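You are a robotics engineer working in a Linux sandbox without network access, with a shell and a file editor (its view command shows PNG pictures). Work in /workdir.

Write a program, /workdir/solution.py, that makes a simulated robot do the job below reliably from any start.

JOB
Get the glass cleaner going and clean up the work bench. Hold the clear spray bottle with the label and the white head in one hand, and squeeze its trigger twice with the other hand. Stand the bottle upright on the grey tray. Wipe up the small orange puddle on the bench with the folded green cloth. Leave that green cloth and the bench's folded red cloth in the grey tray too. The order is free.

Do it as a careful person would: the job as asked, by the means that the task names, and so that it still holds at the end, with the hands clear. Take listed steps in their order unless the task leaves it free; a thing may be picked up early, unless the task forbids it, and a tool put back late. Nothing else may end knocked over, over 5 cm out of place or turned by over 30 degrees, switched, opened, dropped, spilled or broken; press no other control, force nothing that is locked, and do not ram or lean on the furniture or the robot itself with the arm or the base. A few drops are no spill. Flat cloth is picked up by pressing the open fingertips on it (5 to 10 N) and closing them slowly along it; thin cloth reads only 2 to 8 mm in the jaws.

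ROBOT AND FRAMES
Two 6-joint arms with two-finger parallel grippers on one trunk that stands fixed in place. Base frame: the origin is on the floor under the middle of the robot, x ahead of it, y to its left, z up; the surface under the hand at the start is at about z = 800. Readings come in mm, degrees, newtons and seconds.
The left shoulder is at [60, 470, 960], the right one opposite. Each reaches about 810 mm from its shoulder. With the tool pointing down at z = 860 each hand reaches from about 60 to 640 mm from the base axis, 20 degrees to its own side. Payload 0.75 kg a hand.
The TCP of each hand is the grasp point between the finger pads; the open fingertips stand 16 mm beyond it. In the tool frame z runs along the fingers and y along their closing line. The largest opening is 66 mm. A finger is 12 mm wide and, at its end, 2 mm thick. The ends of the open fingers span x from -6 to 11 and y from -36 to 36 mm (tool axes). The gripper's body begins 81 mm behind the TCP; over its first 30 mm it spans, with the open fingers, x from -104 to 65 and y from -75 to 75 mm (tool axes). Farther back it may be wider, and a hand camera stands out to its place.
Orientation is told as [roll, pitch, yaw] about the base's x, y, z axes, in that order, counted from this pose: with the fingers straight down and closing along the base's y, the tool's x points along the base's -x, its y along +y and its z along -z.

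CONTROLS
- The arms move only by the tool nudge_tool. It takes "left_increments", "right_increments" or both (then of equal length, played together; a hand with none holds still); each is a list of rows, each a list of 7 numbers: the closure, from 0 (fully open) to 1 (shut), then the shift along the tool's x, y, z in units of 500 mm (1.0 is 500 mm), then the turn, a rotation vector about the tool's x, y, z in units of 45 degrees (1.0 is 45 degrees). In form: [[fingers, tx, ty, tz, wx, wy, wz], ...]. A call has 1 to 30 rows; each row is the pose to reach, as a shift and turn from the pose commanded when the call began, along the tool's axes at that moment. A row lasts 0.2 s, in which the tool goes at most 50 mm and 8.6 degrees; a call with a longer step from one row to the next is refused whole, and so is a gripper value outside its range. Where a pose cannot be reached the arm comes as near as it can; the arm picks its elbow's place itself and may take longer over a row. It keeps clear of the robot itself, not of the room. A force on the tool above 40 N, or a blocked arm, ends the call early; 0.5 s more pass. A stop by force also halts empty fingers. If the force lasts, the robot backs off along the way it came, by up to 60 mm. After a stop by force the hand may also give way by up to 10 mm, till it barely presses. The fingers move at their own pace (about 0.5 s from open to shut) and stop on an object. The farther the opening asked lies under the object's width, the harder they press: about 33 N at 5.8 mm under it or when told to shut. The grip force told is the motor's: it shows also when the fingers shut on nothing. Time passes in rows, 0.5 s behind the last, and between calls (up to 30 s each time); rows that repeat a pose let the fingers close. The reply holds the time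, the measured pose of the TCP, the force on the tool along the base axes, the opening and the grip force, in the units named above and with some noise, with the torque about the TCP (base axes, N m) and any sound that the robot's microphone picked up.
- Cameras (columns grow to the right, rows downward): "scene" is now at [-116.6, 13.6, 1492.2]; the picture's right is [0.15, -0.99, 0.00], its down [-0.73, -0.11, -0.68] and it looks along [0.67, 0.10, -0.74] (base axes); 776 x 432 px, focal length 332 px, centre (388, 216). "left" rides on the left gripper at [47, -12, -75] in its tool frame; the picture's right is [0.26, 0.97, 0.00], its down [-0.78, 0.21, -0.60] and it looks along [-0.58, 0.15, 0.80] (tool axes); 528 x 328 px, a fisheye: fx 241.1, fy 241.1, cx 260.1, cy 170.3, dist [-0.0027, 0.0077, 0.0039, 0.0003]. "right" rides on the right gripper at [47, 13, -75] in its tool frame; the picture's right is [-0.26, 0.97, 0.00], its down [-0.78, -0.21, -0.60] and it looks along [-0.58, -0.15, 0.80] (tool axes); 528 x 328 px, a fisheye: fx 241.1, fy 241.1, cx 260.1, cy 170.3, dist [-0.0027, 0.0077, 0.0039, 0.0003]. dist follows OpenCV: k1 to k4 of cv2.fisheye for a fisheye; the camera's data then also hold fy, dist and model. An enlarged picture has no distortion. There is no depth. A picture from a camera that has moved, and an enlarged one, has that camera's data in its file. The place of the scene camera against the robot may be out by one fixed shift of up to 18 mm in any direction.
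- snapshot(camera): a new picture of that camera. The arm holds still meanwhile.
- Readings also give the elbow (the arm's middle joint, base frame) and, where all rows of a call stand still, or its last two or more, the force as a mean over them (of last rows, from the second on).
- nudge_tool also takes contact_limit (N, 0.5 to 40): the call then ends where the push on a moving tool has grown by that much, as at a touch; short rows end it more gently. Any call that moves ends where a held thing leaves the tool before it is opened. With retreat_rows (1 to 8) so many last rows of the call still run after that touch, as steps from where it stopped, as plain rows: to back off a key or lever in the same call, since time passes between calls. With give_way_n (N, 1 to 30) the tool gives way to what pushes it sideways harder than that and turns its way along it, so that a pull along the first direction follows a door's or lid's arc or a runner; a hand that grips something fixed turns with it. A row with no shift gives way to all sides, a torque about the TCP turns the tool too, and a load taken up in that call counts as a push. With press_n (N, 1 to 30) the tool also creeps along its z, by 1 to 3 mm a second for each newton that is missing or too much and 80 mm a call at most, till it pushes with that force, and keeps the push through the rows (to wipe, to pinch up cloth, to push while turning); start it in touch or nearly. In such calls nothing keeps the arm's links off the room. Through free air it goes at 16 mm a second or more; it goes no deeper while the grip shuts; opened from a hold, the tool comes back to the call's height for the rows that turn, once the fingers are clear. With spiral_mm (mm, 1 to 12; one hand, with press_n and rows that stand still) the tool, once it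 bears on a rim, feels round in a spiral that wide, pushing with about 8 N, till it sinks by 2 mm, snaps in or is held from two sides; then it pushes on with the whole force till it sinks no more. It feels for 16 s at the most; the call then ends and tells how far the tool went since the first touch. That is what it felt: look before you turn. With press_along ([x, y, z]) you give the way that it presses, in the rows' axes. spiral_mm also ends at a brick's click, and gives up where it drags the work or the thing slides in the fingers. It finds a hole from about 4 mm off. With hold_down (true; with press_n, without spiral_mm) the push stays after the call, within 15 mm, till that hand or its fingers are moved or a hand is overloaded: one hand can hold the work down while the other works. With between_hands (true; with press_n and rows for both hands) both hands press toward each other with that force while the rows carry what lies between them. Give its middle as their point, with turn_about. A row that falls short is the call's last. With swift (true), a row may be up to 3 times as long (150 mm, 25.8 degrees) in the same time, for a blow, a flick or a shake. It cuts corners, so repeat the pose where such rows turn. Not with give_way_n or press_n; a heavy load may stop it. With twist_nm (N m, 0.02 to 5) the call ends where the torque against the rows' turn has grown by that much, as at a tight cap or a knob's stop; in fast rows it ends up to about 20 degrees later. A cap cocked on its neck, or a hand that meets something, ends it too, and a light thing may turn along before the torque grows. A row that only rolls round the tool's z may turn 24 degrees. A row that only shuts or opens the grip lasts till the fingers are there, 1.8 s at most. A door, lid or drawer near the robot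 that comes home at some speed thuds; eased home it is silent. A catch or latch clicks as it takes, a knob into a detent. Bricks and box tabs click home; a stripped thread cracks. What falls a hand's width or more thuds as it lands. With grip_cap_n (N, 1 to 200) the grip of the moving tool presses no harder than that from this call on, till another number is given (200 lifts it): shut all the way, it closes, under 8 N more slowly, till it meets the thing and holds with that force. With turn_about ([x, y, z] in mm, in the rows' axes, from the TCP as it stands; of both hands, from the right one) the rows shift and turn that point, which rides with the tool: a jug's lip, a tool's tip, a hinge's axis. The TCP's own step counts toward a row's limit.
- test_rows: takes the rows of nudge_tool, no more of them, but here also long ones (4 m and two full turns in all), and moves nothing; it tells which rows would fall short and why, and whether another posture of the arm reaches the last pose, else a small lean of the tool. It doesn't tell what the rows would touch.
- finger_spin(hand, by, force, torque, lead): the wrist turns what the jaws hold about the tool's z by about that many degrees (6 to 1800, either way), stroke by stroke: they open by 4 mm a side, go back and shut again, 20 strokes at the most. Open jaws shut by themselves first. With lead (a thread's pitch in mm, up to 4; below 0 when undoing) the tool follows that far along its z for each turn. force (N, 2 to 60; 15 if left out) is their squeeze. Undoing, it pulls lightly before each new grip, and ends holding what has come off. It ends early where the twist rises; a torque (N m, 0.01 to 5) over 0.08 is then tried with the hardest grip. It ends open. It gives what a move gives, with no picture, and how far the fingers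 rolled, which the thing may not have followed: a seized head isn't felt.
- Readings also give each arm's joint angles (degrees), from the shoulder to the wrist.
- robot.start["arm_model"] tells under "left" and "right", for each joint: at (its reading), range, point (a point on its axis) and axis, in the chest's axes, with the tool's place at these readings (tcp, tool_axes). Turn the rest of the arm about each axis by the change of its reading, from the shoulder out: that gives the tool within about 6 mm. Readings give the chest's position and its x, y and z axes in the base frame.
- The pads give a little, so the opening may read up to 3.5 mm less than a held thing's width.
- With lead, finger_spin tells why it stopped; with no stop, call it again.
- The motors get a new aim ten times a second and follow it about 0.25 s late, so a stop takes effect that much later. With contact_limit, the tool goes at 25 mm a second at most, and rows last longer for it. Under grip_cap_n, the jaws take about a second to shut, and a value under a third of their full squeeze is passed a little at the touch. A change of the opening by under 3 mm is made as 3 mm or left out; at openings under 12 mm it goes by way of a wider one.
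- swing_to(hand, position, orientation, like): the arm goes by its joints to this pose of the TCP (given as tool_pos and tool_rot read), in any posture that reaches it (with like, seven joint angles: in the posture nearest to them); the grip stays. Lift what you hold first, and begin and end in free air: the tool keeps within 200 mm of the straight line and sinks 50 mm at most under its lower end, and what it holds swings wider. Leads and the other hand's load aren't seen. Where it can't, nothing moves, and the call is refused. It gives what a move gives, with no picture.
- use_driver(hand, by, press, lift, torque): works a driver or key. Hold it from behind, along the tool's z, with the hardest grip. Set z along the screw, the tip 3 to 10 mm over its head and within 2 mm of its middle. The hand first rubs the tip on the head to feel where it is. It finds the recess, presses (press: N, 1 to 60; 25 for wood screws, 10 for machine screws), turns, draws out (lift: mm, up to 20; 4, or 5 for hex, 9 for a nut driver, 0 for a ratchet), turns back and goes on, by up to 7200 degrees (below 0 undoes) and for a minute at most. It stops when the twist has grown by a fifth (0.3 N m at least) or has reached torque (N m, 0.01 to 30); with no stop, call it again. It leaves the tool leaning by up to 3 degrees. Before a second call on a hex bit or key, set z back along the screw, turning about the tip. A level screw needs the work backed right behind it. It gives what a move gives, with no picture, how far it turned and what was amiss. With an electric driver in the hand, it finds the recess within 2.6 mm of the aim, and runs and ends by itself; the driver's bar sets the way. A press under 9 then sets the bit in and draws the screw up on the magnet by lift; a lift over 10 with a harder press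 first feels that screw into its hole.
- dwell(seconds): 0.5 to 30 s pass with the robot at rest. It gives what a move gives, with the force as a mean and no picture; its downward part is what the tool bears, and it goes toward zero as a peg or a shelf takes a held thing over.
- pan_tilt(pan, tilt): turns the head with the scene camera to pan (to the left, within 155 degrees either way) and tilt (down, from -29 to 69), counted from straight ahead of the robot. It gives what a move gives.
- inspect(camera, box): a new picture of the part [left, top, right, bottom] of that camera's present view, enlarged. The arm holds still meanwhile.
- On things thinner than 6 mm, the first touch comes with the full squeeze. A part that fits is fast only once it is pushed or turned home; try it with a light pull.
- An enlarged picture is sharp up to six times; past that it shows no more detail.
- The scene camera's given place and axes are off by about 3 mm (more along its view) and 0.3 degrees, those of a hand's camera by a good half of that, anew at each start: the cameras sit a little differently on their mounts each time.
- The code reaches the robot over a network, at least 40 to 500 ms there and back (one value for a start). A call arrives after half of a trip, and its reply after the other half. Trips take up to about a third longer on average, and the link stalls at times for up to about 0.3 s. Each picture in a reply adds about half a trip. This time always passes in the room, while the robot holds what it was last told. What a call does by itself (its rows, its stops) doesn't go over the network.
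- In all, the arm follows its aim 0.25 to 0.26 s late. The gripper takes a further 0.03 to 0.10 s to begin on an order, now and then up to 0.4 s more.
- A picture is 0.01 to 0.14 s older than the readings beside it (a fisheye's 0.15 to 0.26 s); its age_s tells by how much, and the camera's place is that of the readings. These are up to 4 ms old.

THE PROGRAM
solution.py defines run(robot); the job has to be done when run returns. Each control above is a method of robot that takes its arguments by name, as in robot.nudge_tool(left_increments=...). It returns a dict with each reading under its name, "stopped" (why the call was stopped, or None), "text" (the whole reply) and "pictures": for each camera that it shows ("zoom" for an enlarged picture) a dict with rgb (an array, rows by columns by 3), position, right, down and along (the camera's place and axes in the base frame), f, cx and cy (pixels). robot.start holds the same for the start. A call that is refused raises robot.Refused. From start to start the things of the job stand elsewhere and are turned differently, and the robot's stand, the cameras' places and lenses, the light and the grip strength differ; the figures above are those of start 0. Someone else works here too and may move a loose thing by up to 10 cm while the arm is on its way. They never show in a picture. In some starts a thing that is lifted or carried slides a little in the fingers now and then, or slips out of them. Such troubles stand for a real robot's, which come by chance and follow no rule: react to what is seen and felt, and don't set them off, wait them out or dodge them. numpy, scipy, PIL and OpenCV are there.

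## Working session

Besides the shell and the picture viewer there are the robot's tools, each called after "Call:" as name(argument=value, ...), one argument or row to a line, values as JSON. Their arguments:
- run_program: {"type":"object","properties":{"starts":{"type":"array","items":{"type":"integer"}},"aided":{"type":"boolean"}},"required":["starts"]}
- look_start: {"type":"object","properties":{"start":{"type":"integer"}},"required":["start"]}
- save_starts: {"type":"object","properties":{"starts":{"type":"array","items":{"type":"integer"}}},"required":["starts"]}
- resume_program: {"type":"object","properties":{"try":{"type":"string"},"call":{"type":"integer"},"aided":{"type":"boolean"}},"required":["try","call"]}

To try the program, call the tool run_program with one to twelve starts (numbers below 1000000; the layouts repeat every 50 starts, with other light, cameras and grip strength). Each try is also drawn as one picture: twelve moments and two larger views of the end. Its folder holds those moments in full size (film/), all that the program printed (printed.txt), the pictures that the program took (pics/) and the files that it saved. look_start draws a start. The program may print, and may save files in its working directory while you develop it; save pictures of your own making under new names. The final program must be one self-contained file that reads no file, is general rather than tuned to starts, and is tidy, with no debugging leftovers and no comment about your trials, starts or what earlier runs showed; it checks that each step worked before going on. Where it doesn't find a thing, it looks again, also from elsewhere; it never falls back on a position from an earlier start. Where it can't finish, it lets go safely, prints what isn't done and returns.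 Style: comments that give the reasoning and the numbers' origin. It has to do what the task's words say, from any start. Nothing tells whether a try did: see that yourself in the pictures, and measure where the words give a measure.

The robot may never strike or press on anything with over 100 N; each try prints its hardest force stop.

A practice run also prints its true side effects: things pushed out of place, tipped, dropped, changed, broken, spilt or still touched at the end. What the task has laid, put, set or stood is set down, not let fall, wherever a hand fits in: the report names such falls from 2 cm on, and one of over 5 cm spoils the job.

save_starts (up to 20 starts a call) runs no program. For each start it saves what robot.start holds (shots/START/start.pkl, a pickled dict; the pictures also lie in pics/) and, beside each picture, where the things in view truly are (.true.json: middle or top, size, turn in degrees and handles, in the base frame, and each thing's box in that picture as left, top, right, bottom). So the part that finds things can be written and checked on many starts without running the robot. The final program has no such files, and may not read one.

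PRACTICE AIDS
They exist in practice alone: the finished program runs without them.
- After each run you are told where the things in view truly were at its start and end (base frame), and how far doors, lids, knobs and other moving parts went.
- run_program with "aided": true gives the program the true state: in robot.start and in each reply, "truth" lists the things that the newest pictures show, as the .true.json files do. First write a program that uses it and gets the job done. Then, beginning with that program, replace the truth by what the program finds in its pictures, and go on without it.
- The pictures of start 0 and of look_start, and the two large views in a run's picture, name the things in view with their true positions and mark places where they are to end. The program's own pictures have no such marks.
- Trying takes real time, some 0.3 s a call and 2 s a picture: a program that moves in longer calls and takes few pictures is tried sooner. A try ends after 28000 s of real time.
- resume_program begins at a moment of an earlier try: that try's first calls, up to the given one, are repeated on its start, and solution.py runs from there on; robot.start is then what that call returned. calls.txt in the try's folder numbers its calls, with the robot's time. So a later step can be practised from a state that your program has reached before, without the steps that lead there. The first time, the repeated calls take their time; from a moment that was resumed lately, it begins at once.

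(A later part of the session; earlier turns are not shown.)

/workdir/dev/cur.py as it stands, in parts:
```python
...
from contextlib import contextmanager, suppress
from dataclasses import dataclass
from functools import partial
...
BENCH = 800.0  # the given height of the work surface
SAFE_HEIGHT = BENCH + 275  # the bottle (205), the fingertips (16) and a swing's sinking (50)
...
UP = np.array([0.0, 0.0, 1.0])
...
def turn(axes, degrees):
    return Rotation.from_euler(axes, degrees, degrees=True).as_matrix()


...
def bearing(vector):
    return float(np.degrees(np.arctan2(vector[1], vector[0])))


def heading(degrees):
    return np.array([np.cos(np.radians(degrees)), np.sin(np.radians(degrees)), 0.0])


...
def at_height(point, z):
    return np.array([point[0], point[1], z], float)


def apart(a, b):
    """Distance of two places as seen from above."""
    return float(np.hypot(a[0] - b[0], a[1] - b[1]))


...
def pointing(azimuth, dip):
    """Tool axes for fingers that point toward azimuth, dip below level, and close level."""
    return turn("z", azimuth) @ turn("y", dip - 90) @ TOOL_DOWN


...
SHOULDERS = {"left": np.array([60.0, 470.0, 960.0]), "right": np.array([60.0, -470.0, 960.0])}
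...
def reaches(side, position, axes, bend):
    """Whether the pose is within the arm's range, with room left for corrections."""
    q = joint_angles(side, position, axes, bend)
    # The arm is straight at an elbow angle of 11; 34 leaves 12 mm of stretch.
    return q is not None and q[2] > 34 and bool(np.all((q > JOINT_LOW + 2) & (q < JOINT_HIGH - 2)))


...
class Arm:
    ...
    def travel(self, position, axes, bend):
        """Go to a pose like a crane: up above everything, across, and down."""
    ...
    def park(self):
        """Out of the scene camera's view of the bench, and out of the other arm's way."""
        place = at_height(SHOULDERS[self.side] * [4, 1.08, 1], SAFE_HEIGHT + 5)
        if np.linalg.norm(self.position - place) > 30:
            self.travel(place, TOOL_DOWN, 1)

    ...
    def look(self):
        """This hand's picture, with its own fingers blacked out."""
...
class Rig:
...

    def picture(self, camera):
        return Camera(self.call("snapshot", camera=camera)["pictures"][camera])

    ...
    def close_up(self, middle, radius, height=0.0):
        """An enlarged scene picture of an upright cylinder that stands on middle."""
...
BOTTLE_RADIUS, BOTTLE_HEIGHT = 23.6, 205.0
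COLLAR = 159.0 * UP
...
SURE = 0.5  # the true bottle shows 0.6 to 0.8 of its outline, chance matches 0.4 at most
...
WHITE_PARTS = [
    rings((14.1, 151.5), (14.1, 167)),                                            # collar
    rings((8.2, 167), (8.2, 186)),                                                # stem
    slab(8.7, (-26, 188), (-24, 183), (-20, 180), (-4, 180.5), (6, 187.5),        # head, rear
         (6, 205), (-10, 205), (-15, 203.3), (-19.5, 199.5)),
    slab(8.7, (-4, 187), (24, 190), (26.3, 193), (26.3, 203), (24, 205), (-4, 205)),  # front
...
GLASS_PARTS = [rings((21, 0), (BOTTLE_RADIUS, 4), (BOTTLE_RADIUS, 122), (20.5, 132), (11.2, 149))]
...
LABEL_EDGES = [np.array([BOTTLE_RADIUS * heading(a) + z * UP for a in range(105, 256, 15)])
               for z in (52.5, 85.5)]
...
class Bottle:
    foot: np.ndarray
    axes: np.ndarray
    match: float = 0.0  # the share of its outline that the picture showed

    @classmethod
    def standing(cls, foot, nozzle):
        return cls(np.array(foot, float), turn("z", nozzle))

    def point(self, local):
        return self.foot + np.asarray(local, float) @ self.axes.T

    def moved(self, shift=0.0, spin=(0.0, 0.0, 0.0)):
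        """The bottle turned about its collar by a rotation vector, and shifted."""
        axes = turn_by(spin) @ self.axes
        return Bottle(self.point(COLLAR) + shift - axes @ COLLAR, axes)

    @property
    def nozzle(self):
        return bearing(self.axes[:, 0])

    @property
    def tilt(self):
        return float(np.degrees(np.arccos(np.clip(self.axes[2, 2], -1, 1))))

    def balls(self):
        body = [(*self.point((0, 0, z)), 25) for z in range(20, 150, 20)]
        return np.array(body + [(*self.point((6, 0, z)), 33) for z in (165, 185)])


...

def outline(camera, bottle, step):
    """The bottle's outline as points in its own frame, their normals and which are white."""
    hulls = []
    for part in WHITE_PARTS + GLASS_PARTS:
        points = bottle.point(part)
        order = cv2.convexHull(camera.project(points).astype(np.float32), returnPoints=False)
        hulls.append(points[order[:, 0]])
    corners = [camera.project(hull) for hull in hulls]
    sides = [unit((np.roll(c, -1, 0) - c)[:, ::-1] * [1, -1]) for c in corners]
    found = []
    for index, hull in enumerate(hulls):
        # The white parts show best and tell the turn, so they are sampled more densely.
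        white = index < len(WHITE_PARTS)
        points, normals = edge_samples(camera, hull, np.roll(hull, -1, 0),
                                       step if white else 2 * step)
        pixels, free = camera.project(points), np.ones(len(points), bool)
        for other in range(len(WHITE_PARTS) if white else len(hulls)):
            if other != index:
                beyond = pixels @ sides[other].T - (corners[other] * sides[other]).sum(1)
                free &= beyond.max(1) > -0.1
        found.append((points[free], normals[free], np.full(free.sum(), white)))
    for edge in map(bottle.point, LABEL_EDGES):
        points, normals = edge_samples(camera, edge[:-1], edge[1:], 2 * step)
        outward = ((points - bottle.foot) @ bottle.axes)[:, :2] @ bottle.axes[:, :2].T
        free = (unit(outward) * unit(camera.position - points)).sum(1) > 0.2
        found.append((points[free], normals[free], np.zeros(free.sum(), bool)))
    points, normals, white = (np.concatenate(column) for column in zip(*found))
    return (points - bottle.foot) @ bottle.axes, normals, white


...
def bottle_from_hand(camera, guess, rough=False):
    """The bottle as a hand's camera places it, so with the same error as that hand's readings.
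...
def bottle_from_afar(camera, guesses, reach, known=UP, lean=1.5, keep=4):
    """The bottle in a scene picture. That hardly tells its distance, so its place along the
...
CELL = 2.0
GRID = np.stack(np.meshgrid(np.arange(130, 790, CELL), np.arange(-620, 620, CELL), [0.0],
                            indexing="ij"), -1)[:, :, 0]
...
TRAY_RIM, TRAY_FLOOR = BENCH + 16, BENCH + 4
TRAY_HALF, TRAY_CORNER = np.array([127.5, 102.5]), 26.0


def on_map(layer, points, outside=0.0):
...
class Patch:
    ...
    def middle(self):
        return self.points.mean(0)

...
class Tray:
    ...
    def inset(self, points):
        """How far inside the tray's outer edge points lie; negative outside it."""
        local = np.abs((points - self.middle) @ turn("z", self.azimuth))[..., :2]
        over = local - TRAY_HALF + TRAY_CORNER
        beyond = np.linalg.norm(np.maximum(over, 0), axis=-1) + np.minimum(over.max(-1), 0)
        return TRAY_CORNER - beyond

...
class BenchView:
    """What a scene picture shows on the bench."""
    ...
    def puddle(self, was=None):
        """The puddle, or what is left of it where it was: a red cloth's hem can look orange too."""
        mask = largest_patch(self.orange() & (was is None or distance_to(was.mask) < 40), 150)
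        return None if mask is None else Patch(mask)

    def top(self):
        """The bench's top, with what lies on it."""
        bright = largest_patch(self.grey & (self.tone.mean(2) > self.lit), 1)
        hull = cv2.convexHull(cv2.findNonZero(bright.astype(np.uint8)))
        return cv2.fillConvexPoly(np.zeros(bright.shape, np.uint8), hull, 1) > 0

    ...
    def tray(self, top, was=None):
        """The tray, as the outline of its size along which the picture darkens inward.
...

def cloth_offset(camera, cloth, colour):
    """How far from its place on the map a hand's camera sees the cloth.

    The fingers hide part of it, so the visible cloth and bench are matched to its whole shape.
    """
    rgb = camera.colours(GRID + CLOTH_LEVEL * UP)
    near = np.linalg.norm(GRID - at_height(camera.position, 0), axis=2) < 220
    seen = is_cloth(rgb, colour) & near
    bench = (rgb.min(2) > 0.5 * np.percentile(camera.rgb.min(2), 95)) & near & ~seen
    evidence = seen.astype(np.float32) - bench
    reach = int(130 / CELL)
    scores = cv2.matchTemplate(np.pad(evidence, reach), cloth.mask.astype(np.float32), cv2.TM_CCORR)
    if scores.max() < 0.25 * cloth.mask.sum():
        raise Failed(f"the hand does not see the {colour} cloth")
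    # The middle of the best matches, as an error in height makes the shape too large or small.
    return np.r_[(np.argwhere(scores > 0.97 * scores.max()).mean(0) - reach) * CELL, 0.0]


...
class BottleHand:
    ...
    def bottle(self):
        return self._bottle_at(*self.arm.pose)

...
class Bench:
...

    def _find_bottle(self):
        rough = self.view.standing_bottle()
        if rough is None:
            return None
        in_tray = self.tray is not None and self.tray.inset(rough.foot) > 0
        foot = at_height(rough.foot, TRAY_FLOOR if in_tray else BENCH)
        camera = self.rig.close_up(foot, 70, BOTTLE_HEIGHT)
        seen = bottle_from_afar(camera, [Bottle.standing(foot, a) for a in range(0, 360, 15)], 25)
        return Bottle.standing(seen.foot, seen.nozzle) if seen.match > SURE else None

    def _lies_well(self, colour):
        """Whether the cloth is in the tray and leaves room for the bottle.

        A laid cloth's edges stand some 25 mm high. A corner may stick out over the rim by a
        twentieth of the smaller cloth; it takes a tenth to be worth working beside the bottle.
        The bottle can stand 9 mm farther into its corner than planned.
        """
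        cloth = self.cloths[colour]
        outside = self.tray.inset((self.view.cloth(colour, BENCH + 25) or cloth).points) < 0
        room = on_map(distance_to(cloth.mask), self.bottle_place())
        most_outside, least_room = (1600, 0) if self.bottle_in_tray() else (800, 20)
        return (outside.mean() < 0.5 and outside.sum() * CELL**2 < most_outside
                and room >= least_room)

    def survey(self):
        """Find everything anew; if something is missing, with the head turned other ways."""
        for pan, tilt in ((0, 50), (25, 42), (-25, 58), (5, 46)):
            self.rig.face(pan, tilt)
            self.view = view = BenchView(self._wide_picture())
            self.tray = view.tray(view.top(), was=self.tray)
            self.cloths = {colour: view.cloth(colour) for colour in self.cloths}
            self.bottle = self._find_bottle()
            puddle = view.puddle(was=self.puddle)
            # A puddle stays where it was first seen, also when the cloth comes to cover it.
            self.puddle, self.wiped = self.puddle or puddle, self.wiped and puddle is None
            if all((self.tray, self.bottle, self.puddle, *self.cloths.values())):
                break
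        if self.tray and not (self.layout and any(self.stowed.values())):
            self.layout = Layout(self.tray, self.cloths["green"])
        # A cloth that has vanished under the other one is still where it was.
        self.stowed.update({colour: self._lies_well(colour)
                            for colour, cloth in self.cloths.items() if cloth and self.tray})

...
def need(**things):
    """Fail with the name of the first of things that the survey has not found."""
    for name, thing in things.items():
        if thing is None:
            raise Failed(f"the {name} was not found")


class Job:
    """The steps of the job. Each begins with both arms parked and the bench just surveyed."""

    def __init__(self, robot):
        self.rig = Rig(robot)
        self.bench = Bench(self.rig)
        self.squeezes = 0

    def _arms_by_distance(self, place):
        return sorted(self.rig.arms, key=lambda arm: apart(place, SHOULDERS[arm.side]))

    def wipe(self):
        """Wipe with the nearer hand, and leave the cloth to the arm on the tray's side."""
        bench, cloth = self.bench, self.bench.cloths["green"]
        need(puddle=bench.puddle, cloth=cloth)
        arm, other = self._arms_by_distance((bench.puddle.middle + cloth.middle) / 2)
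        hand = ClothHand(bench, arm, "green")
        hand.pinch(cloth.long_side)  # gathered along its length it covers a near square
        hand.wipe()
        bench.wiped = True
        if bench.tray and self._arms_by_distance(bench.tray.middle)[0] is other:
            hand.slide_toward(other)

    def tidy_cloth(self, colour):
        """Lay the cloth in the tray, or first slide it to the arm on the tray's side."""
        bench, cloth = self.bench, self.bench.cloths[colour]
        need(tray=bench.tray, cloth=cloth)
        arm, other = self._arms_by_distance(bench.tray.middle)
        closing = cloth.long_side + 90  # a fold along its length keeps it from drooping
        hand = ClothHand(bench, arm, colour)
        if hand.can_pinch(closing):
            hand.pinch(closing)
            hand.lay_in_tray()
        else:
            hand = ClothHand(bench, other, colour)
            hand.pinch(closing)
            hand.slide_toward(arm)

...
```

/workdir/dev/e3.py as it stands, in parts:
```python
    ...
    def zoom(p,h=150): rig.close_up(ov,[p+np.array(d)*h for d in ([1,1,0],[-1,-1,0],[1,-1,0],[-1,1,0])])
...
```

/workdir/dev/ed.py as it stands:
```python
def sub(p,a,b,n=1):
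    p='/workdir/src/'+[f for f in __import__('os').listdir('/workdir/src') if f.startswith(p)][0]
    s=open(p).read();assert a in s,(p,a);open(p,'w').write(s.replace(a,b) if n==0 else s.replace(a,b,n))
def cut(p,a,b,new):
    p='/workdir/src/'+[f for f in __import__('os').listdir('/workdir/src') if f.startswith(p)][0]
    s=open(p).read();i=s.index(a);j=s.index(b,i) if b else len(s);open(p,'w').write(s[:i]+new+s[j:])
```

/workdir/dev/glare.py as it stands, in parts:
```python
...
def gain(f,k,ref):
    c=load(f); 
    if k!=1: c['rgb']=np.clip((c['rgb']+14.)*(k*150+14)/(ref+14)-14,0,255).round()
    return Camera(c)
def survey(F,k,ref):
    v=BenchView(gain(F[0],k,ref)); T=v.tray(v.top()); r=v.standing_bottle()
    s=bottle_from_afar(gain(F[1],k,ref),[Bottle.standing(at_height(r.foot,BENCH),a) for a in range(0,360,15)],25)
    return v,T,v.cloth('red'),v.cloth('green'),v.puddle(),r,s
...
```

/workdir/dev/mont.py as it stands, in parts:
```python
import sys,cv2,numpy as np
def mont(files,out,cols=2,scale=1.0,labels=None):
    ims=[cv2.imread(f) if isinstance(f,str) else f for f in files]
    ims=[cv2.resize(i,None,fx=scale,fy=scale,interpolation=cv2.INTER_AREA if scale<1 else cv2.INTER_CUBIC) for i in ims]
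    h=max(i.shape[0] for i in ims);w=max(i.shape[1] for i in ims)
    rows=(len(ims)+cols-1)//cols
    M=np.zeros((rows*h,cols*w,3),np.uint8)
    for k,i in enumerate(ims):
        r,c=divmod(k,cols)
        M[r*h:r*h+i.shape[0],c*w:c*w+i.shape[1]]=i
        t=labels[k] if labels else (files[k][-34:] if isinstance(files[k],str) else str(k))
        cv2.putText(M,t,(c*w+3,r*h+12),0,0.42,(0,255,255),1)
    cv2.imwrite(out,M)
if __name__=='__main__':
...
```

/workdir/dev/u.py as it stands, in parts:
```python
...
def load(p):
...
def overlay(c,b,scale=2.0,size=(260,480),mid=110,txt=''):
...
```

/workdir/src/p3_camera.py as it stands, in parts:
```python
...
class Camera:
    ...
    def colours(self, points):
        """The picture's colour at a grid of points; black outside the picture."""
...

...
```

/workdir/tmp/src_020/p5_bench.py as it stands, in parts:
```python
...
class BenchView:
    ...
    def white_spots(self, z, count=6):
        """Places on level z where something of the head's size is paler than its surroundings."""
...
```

```bash
cd /workdir && cat > dev/glare2.py <<'EOF'
import sys,glob; sys.path.insert(0,'dev')
from glare import *
from mont import mont
def spots(v,z,contrast,ch,floor):
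    pale=np.log(ch(v.camera.colours(GRID+z*UP)).astype(np.float32)+10); pale=cv2.GaussianBlur(pale,(0,0),1.5)
    sh=cv2.getStructuringElement(cv2.MORPH_ELLIPSE,(35,35))
    lift=cv2.GaussianBlur(cv2.morphologyEx(contrast*np.maximum(pale,np.log(floor*ch(v.bench_colour[None,None])[0,0]+10)),cv2.MORPH_TOPHAT,sh),(0,0),3)
    pk=(lift==ndimage.maximum_filter(lift,35))&(lift>0.01); return GRID[pk][np.argsort(-lift[pk])]
def rank(S,foot):
    d=[apart(s,foot) for s in S]; i=int(np.argmin(d)) if d else -1; return '#%d/%d %.0fmm'%(i,len(d),d[i]) if d else '-'
ims=[];lab=[]
for d in sys.argv[2:]:
    F=sorted(glob.glob(d+'/pics/*zoom.png'))
    if '1204' in d: foot=np.array([470,-46,800.]);ref=1;K=[1]
    else: o=survey(F,1,1); ref=o[0].bench_colour[1]; foot=o[6].foot;K=eval(sys.argv[1])
    for k in K:
        v=BenchView(gain(F[0],k,ref))
        b=bottle_from_afar(v.camera,[Bottle.standing(foot+[8,-8,0],a) for a in range(0,360,15)],30,keep=2)
        print(d[9:],k,'head',rank(spots(v,997,1,lambda c:c.min(2),.7),foot),'| dark',rank(spots(v,868,-1,lambda c:c.max(2),.7),foot),'| match from truth %.2f %.0fmm'%(b.match,apart(b.foot,foot)),flush=True)
        if d==sys.argv[3] or k==1: ims.append(overlay(v.camera,b,1.2,(180,280)));lab.append(str(k))
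mont(ims,'tmp/d.png',6,1,lab)
EOF
timeout 550 python3 dev/glare2.py 1.4,1.5,1.7,2.0,2.6 runs/020_start{1204,1000,1255} runs/019_start317
```

```text
start1204 1 head #16/30 86mm | dark #13/42 13mm | match from truth 0.42 3mm
start1000 1.4 head #4/39 11mm | dark #1/49 19mm | match from truth 0.69 4mm
start1000 1.5 head #6/40 10mm | dark #1/48 19mm | match from truth 0.67 4mm
start1000 1.7 head #12/40 12mm | dark #1/42 19mm | match from truth 0.58 4mm
start1000 2.0 head #24/33 13mm | dark #3/33 19mm | match from truth 0.60 4mm
start1000 2.6 head #18/33 85mm | dark #16/38 17mm | match from truth 0.44 4mm
start1255 1.4 head #5/42 10mm | dark #1/42 18mm | match from truth 0.68 4mm
start1255 1.5 head #7/42 10mm | dark #1/41 18mm | match from truth 0.66 4mm
start1255 1.7 head #14/42 12mm | dark #0/34 16mm | match from truth 0.56 4mm
start1255 2.0 head #21/34 18mm | dark #5/35 12mm | match from truth 0.60 4mm
start1255 2.6 head #17/34 86mm | dark #13/40 14mm | match from truth 0.48 27mm
start317 1.4 head #4/39 12mm | dark #1/43 18mm | match from truth 0.70 4mm
start317 1.5 head #4/40 14mm | dark #1/43 16mm | match from truth 0.68 4mm
start317 1.7 head #10/41 17mm | dark #1/37 8mm | match from truth 0.58 4mm
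start317 2.0 head #19/34 10mm | dark #4/46 21mm | match from truth 0.61 4mm
start317 2.6 head #17/28 78mm | dark #15/36 17mm | match from truth 0.46 4mm
```

View /workdir/tmp/d.png

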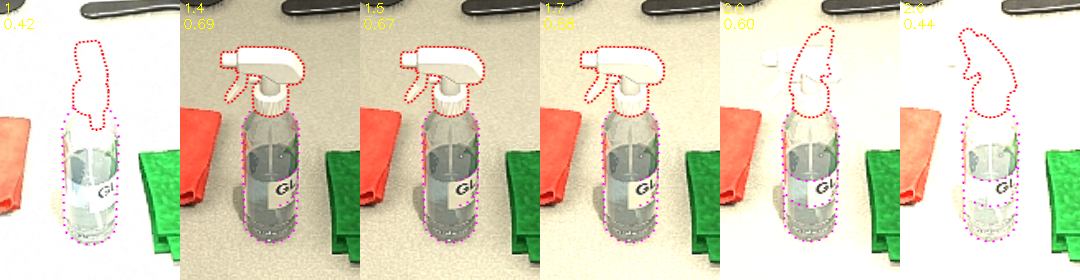

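```bash
cd /workdir && cp tmp/src_020/p4_bottle.py tmp/src_020/p3_camera.py src/ && python3 - <<'EOF'
import sys; sys.path.insert(0,'dev')
from ed import *
sub('p0','from dataclasses import dataclass','from dataclasses import dataclass, replace')
sub('p5','''TRAY_HALF, TRAY_CORNER = np.array([127.5, 102.5]), 26.0
''','''TRAY_HALF, TRAY_CORNER = np.array([127.5, 102.5]), 26.0
GLARE = 245  # a camera cuts off at 255, so from about here on a colour may truly be far brighter
''')
sub('p4','''the picture showed

''','''the picture showed
    glass_only: bool = False  # whether head and label are left out of its outline

''')
sub('p4','return Bottle(self.point(COLLAR) + shift - axes @ COLLAR, axes)','return replace(self, foot=self.point(COLLAR) + shift - axes @ COLLAR, axes=axes)')
sub('p4','''    hulls = []
    for part in WHITE_PARTS + GLASS_PARTS:
''','''    white_parts, label_edges = ([], []) if bottle.glass_only else (WHITE_PARTS, LABEL_EDGES)
    hulls = []
    for part in white_parts + GLASS_PARTS:
''')
sub('p4','index < len(WHITE_PARTS)','index < len(white_parts)')
sub('p4','range(len(WHITE_PARTS) if','range(len(white_parts) if')
sub('p4','map(bottle.point, LABEL_EDGES)','map(bottle.point, label_edges)')
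cut('p5','    def spots(','def cloth_offset','''    def white_spots(self, z, count=15):
        """Places on level z where something of the head's size is paler than its surroundings."""
        pale = np.log(self.camera.colours(GRID + z * UP).min(2).astype(np.float32) + 10)
        pale = cv2.GaussianBlur(pale, (0, 0), 3 / CELL)
        shape = cv2.getStructuringElement(cv2.MORPH_ELLIPSE, (int(70 / CELL),) * 2)
        # Dark things count as bench, else the gaps between them would stand out.
        ground = np.log(0.7 * self.bench_colour.min() + 10)
        lift = cv2.morphologyEx(np.maximum(pale, ground), cv2.MORPH_TOPHAT, shape)
        lift = cv2.GaussianBlur(lift, (0, 0), 6 / CELL)
        peaks = (lift == ndimage.maximum_filter(lift, int(70 / CELL))) & (lift > 0.03)
        return (GRID[peaks] + z * UP)[np.argsort(-lift[peaks])[:count]]

    def standing_bottle(self):
        """The likeliest upright bottle, to be confirmed in a close-up, or None."""
        found = [bottle_from_afar(self.camera, [Bottle.standing(at_height(spot, BENCH), nozzle)
                                                for nozzle in range(0, 360, 15)], 30, keep=2)
                 for spot in self.white_spots(BENCH + 197)]
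        return max(found, key=lambda bottle: bottle.match, default=None)

    def glass_bodies(self):
        """Places where something like the bottle's body stands, the likeliest first."""
        every = int(70 / CELL)  # so that the searches, 45 mm to each side, overlap
        guesses = [Bottle(at_height(cell, BENCH), np.eye(3), glass_only=True)
                   for cell in GRID[::every, ::every][self.top()[::every, ::every]]]
        places = []
        for body in sorted((bottle_from_afar(self.camera, [guess], 45) for guess in guesses),
                           key=lambda body: -body.match):
            if all(apart(body.foot, place) > 2 * BOTTLE_RADIUS for place in places):
                places.append(body.foot)
        return places


''')
cut('p9','    def _find_bottle(self):','    def _lies_well','''    def _grounded(self, place):
        """The place on what is there to stand on."""
        in_tray = self.tray is not None and self.tray.inset(place) > 0
        return at_height(place, TRAY_FLOOR if in_tray else BENCH)

    def _find_bottle(self):
        rough = self.view.standing_bottle()
        if rough is None:
            return None
        foot = self._grounded(rough.foot)
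        camera = self.rig.close_up(foot, 70, BOTTLE_HEIGHT)
        seen = bottle_from_afar(camera, [Bottle.standing(foot, a) for a in range(0, 360, 15)], 25)
        return Bottle.standing(seen.foot, seen.nozzle) if seen.match > SURE else None

    def _find_bottle_by_hand(self):
        """In glare the white head merges with the bench, and the glass alone is no proof. So a
        hand looks at the likeliest places from above; it also sees how the nozzle is turned."""
        places = self.view.glass_bodies()[:4]
        for place in places:
            arm = self.rig.arms_by_distance(place)[0]
            azimuth = bearing(place - SHOULDERS[arm.side])
            # From 190 mm short of it, the whole bottle shows between the fingers.
            lookout = at_height(place - 190 * heading(azimuth), SAFE_HEIGHT), pointing(azimuth, 80)
            if not reaches(arm.side, *lookout, 1):
                continue
            arm.travel(*lookout, 1)
            camera = arm.look()
            arm.park()
            seen = max((bottle_from_hand(camera, Bottle.standing(place, nozzle), rough=True)
                        for nozzle in range(0, 360, 30)), key=lambda bottle: bottle.match)
            # At that range the hand's error is up to 70 mm, so the place is the scene camera's.
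            near = [other for other in places if apart(other, seen.point(COLLAR)) < 70]
            if seen.match > SURE and near:
                return Bottle.standing(self._grounded(near[0]), seen.nozzle)
        return None

''')
sub('p9','''                break
        if self.tray and not (self.layout''','''                break
        self.bottle = self.bottle or self._find_bottle_by_hand()
        if self.tray and not (self.layout''')
sub('p9','''    def _arms_by_distance(self, place):
        return sorted(self.rig.arms, key=lambda arm: apart(place, SHOULDERS[arm.side]))

''','')
sub('p9','self._arms_by_distance','self.rig.arms_by_distance',0)
sub('p2','''    def picture(self, camera):''','''    def arms_by_distance(self, place):
        return sorted(self.arms, key=lambda arm: apart(place, SHOULDERS[arm.side]))

    def picture(self, camera):''')
sub('p9','need(puddle=bench.puddle, cloth=cloth)','need(puddle=bench.puddle, cloth=cloth, bottle=bench.bottle)')
sub('p9','need(tray=bench.tray, cloth=cloth)','need(tray=bench.tray, cloth=cloth, bottle=bench.bottle)')
sub('p9','''    """The steps of the job. Each begins with both arms parked and the bench just surveyed."""
''','''    """The steps of the job. Each begins with both arms parked and the bench just surveyed.

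    Each needs the bottle's place, if only to keep clear of it: a sliding cloth can topple it.
    """
''')
EOF
cat src/p[0-9]*.py > dev/cur.py
cat > dev/glare3.py <<'EOF'
import sys,glob,time; sys.path.insert(0,'dev')
from glare import *
for d in sys.argv[2:]:
    F=sorted(glob.glob(d+'/pics/*zoom.png'))
    for name,G in (('first',F[:2]),('last',F[-2:])):
        if '1204' in d:
            if name=='last': G=F[6:8]
            foot=np.array([470,-46,800.]);ref=1;K=[1]
        else: o=survey(G,1,1); ref=o[0].bench_colour[1]; foot=o[6].foot;K=eval(sys.argv[1])
        for k in K:
            v=BenchView(gain(G[0],k,ref)); t=time.time(); P=v.glass_bodies(); t=time.time()-t
            e=[apart(p,foot) for p in P]; i=int(np.argmin(e)); r=v.standing_bottle()
            s=bottle_from_afar(gain(G[1],k,ref),[Bottle.standing(at_height(r.foot,BENCH),a) for a in range(0,360,15)],25)
            p=v.puddle()
            print(d[9:],name,k,'body #%d %.0fmm (%.0fs)'%(i,e[i],t),'| whole %.0fmm %.0fdeg m%.2f'%(apart(s.foot,foot),s.nozzle,s.match),'| puddle',p and (p.middle[:2].round().tolist(),int(p.mask.sum()*4)),flush=True)
EOF
timeout 570 python3 dev/glare3.py 1.6,1.9,2.6 runs/020_start{1204,1000,1589} runs/019_start317
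```

```text
start1204 first 1 body #4 7mm (13s) | whole 226mm 94deg m0.28 | puddle ([342.0, -148.0], 1916)
start1204 last 1 body #4 12mm (12s) | whole 318mm 0deg m0.00 | puddle ([342.0, -147.0], 1920)
start1000 first 1.6 body #0 4mm (12s) | whole 0mm 87deg m0.70 | puddle ([348.0, -102.0], 2452)
start1000 first 1.9 body #0 4mm (12s) | whole 123mm 3deg m0.48 | puddle ([348.0, -102.0], 2664)
start1000 first 2.6 body #6 5mm (13s) | whole 128mm 3deg m0.42 | puddle ([348.0, -102.0], 1752)
start1000 last 1.6 body #0 9mm (13s) | whole 2mm 90deg m0.89 | puddle None
start1000 last 1.9 body #0 7mm (12s) | whole 2mm 90deg m0.89 | puddle None
start1000 last 2.6 body #0 7mm (13s) | whole 2mm 90deg m0.84 | puddle ([712.0, -265.0], 1560)
start1589 first 1.6 body #0 3mm (12s) | whole 0mm 87deg m0.68 | puddle ([336.0, -144.0], 1884)
start1589 first 1.9 body #0 4mm (12s) | whole 66mm 7deg m0.35 | puddle ([336.0, -144.0], 2320)
start1589 first 2.6 body #4 5mm (12s) | whole 113mm -3deg m0.38 | puddle ([691.0, -308.0], 1076)
start1589 last 1.6 body #0 3mm (12s) | whole 0mm 90deg m0.83 | puddle None
start1589 last 1.9 body #0 1mm (12s) | whole 0mm 90deg m0.74 | puddle None
start1589 last 2.6 body #0 2mm (12s) | whole 0mm 90deg m0.68 | puddle ([692.0, -310.0], 1364)
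start317 first 1.6 body #0 4mm (12s) | whole 0mm 88deg m0.69 | puddle ([349.0, -52.0], 2484)
start317 first 1.9 body #0 4mm (12s) | whole 135mm 15deg m0.44 | puddle ([349.0, -52.0], 2628)
start317 first 2.6 body #3 16mm (11s) | whole 128mm 14deg m0.39 | puddle ([349.0, -53.0], 1976)
start317 last 1.6 body #0 4mm (11s) | whole 0mm 96deg m0.87 | puddle None
start317 last 1.9 body #0 1mm (11s) | whole 0mm 96deg m0.86 | puddle None
start317 last 2.6 body #0 1mm (11s) | whole 0mm 96deg m0.81 | puddle ([710.0, -216.0], 1652)
```

```bash
cd /workdir
cat > dev/glare4.py <<'EOF'
import sys,glob,time; sys.path.insert(0,'dev')
from glare import *
import cur,inspect
src=inspect.getsource(cur.outline); plain=cur.outline
exec(src.replace("([], []) if","([], LABEL_EDGES) if").replace('def outline','def outline2'),cur.__dict__)
for d in sys.argv[2:]:
    G=sorted(glob.glob(d+'/pics/*zoom.png'))[:2]; cur.outline=plain
    if '1204' in d: foot=np.array([470,-46,800.]);ref=1;K=[1];G=G[:1]
    else: o=survey(G,1,1); ref=o[0].bench_colour[1]; foot=o[6].foot;K=eval(sys.argv[1])
    for k in K:
        out=[]
        for f in G:
            c=gain(f,k,ref)
            for cur.outline in (plain,cur.outline2):
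                rng=np.random.default_rng(1)
                E=[apart(bottle_from_afar(c,[Bottle(foot+np.r_[rng.uniform(-30,30,2),0],turn('z',87+rng.normal(0,6)),glass_only=True)],45).foot,foot) for _ in range(16)]
                out.append('%2.0f/%2.0f'%(np.median(E),max(E)))
        v=BenchView(gain(G[0],k,ref)); e=[apart(p,foot) for p in v.glass_bodies()]
        print(d[9:],k,'wide plain,label; close plain,label (median/max):',*out,'| rank with label #%d %.0f'%(np.argmin(e),min(e)),flush=True)
EOF
timeout 570 python3 dev/glare4.py 2.2,2.6 runs/020_start{1204,1000,1589,1255,1102} runs/019_start317
```

```text
start1204 1 wide plain,label; close plain,label (median/max):  3/ 3  2/ 3 | rank with label #0 2
start1000 2.2 wide plain,label; close plain,label (median/max):  4/ 5  4/ 5  4/ 4  4/ 4 | rank with label #0 4
start1000 2.6 wide plain,label; close plain,label (median/max):  5/ 5  4/ 4  4/15  4/ 4 | rank with label #1 4
start1589 2.2 wide plain,label; close plain,label (median/max):  4/ 4  3/ 4  3/ 4  3/ 3 | rank with label #0 3
start1589 2.6 wide plain,label; close plain,label (median/max):  4/ 5  3/ 4  3/19  3/ 3 | rank with label #0 3
start1255 2.2 wide plain,label; close plain,label (median/max):  4/ 4  4/ 4  4/ 4  4/ 4 | rank with label #0 4
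start1255 2.6 wide plain,label; close plain,label (median/max):  4/ 5  4/ 4  4/ 4  4/ 4 | rank with label #0 4
start1102 2.2 wide plain,label; close plain,label (median/max):  4/ 5  4/ 4  4/ 4  4/ 4 | rank with label #0 4
start1102 2.6 wide plain,label; close plain,label (median/max):  5/ 5  5/ 5  4/17  4/ 4 | rank with label #1 5
start317 2.2 wide plain,label; close plain,label (median/max):  4/ 4  4/ 4  4/ 4  4/ 4 | rank with label #0 4
start317 2.6 wide plain,label; close plain,label (median/max):  4/ 4  4/ 4  4/ 4  4/15 | rank with label #0 4
```

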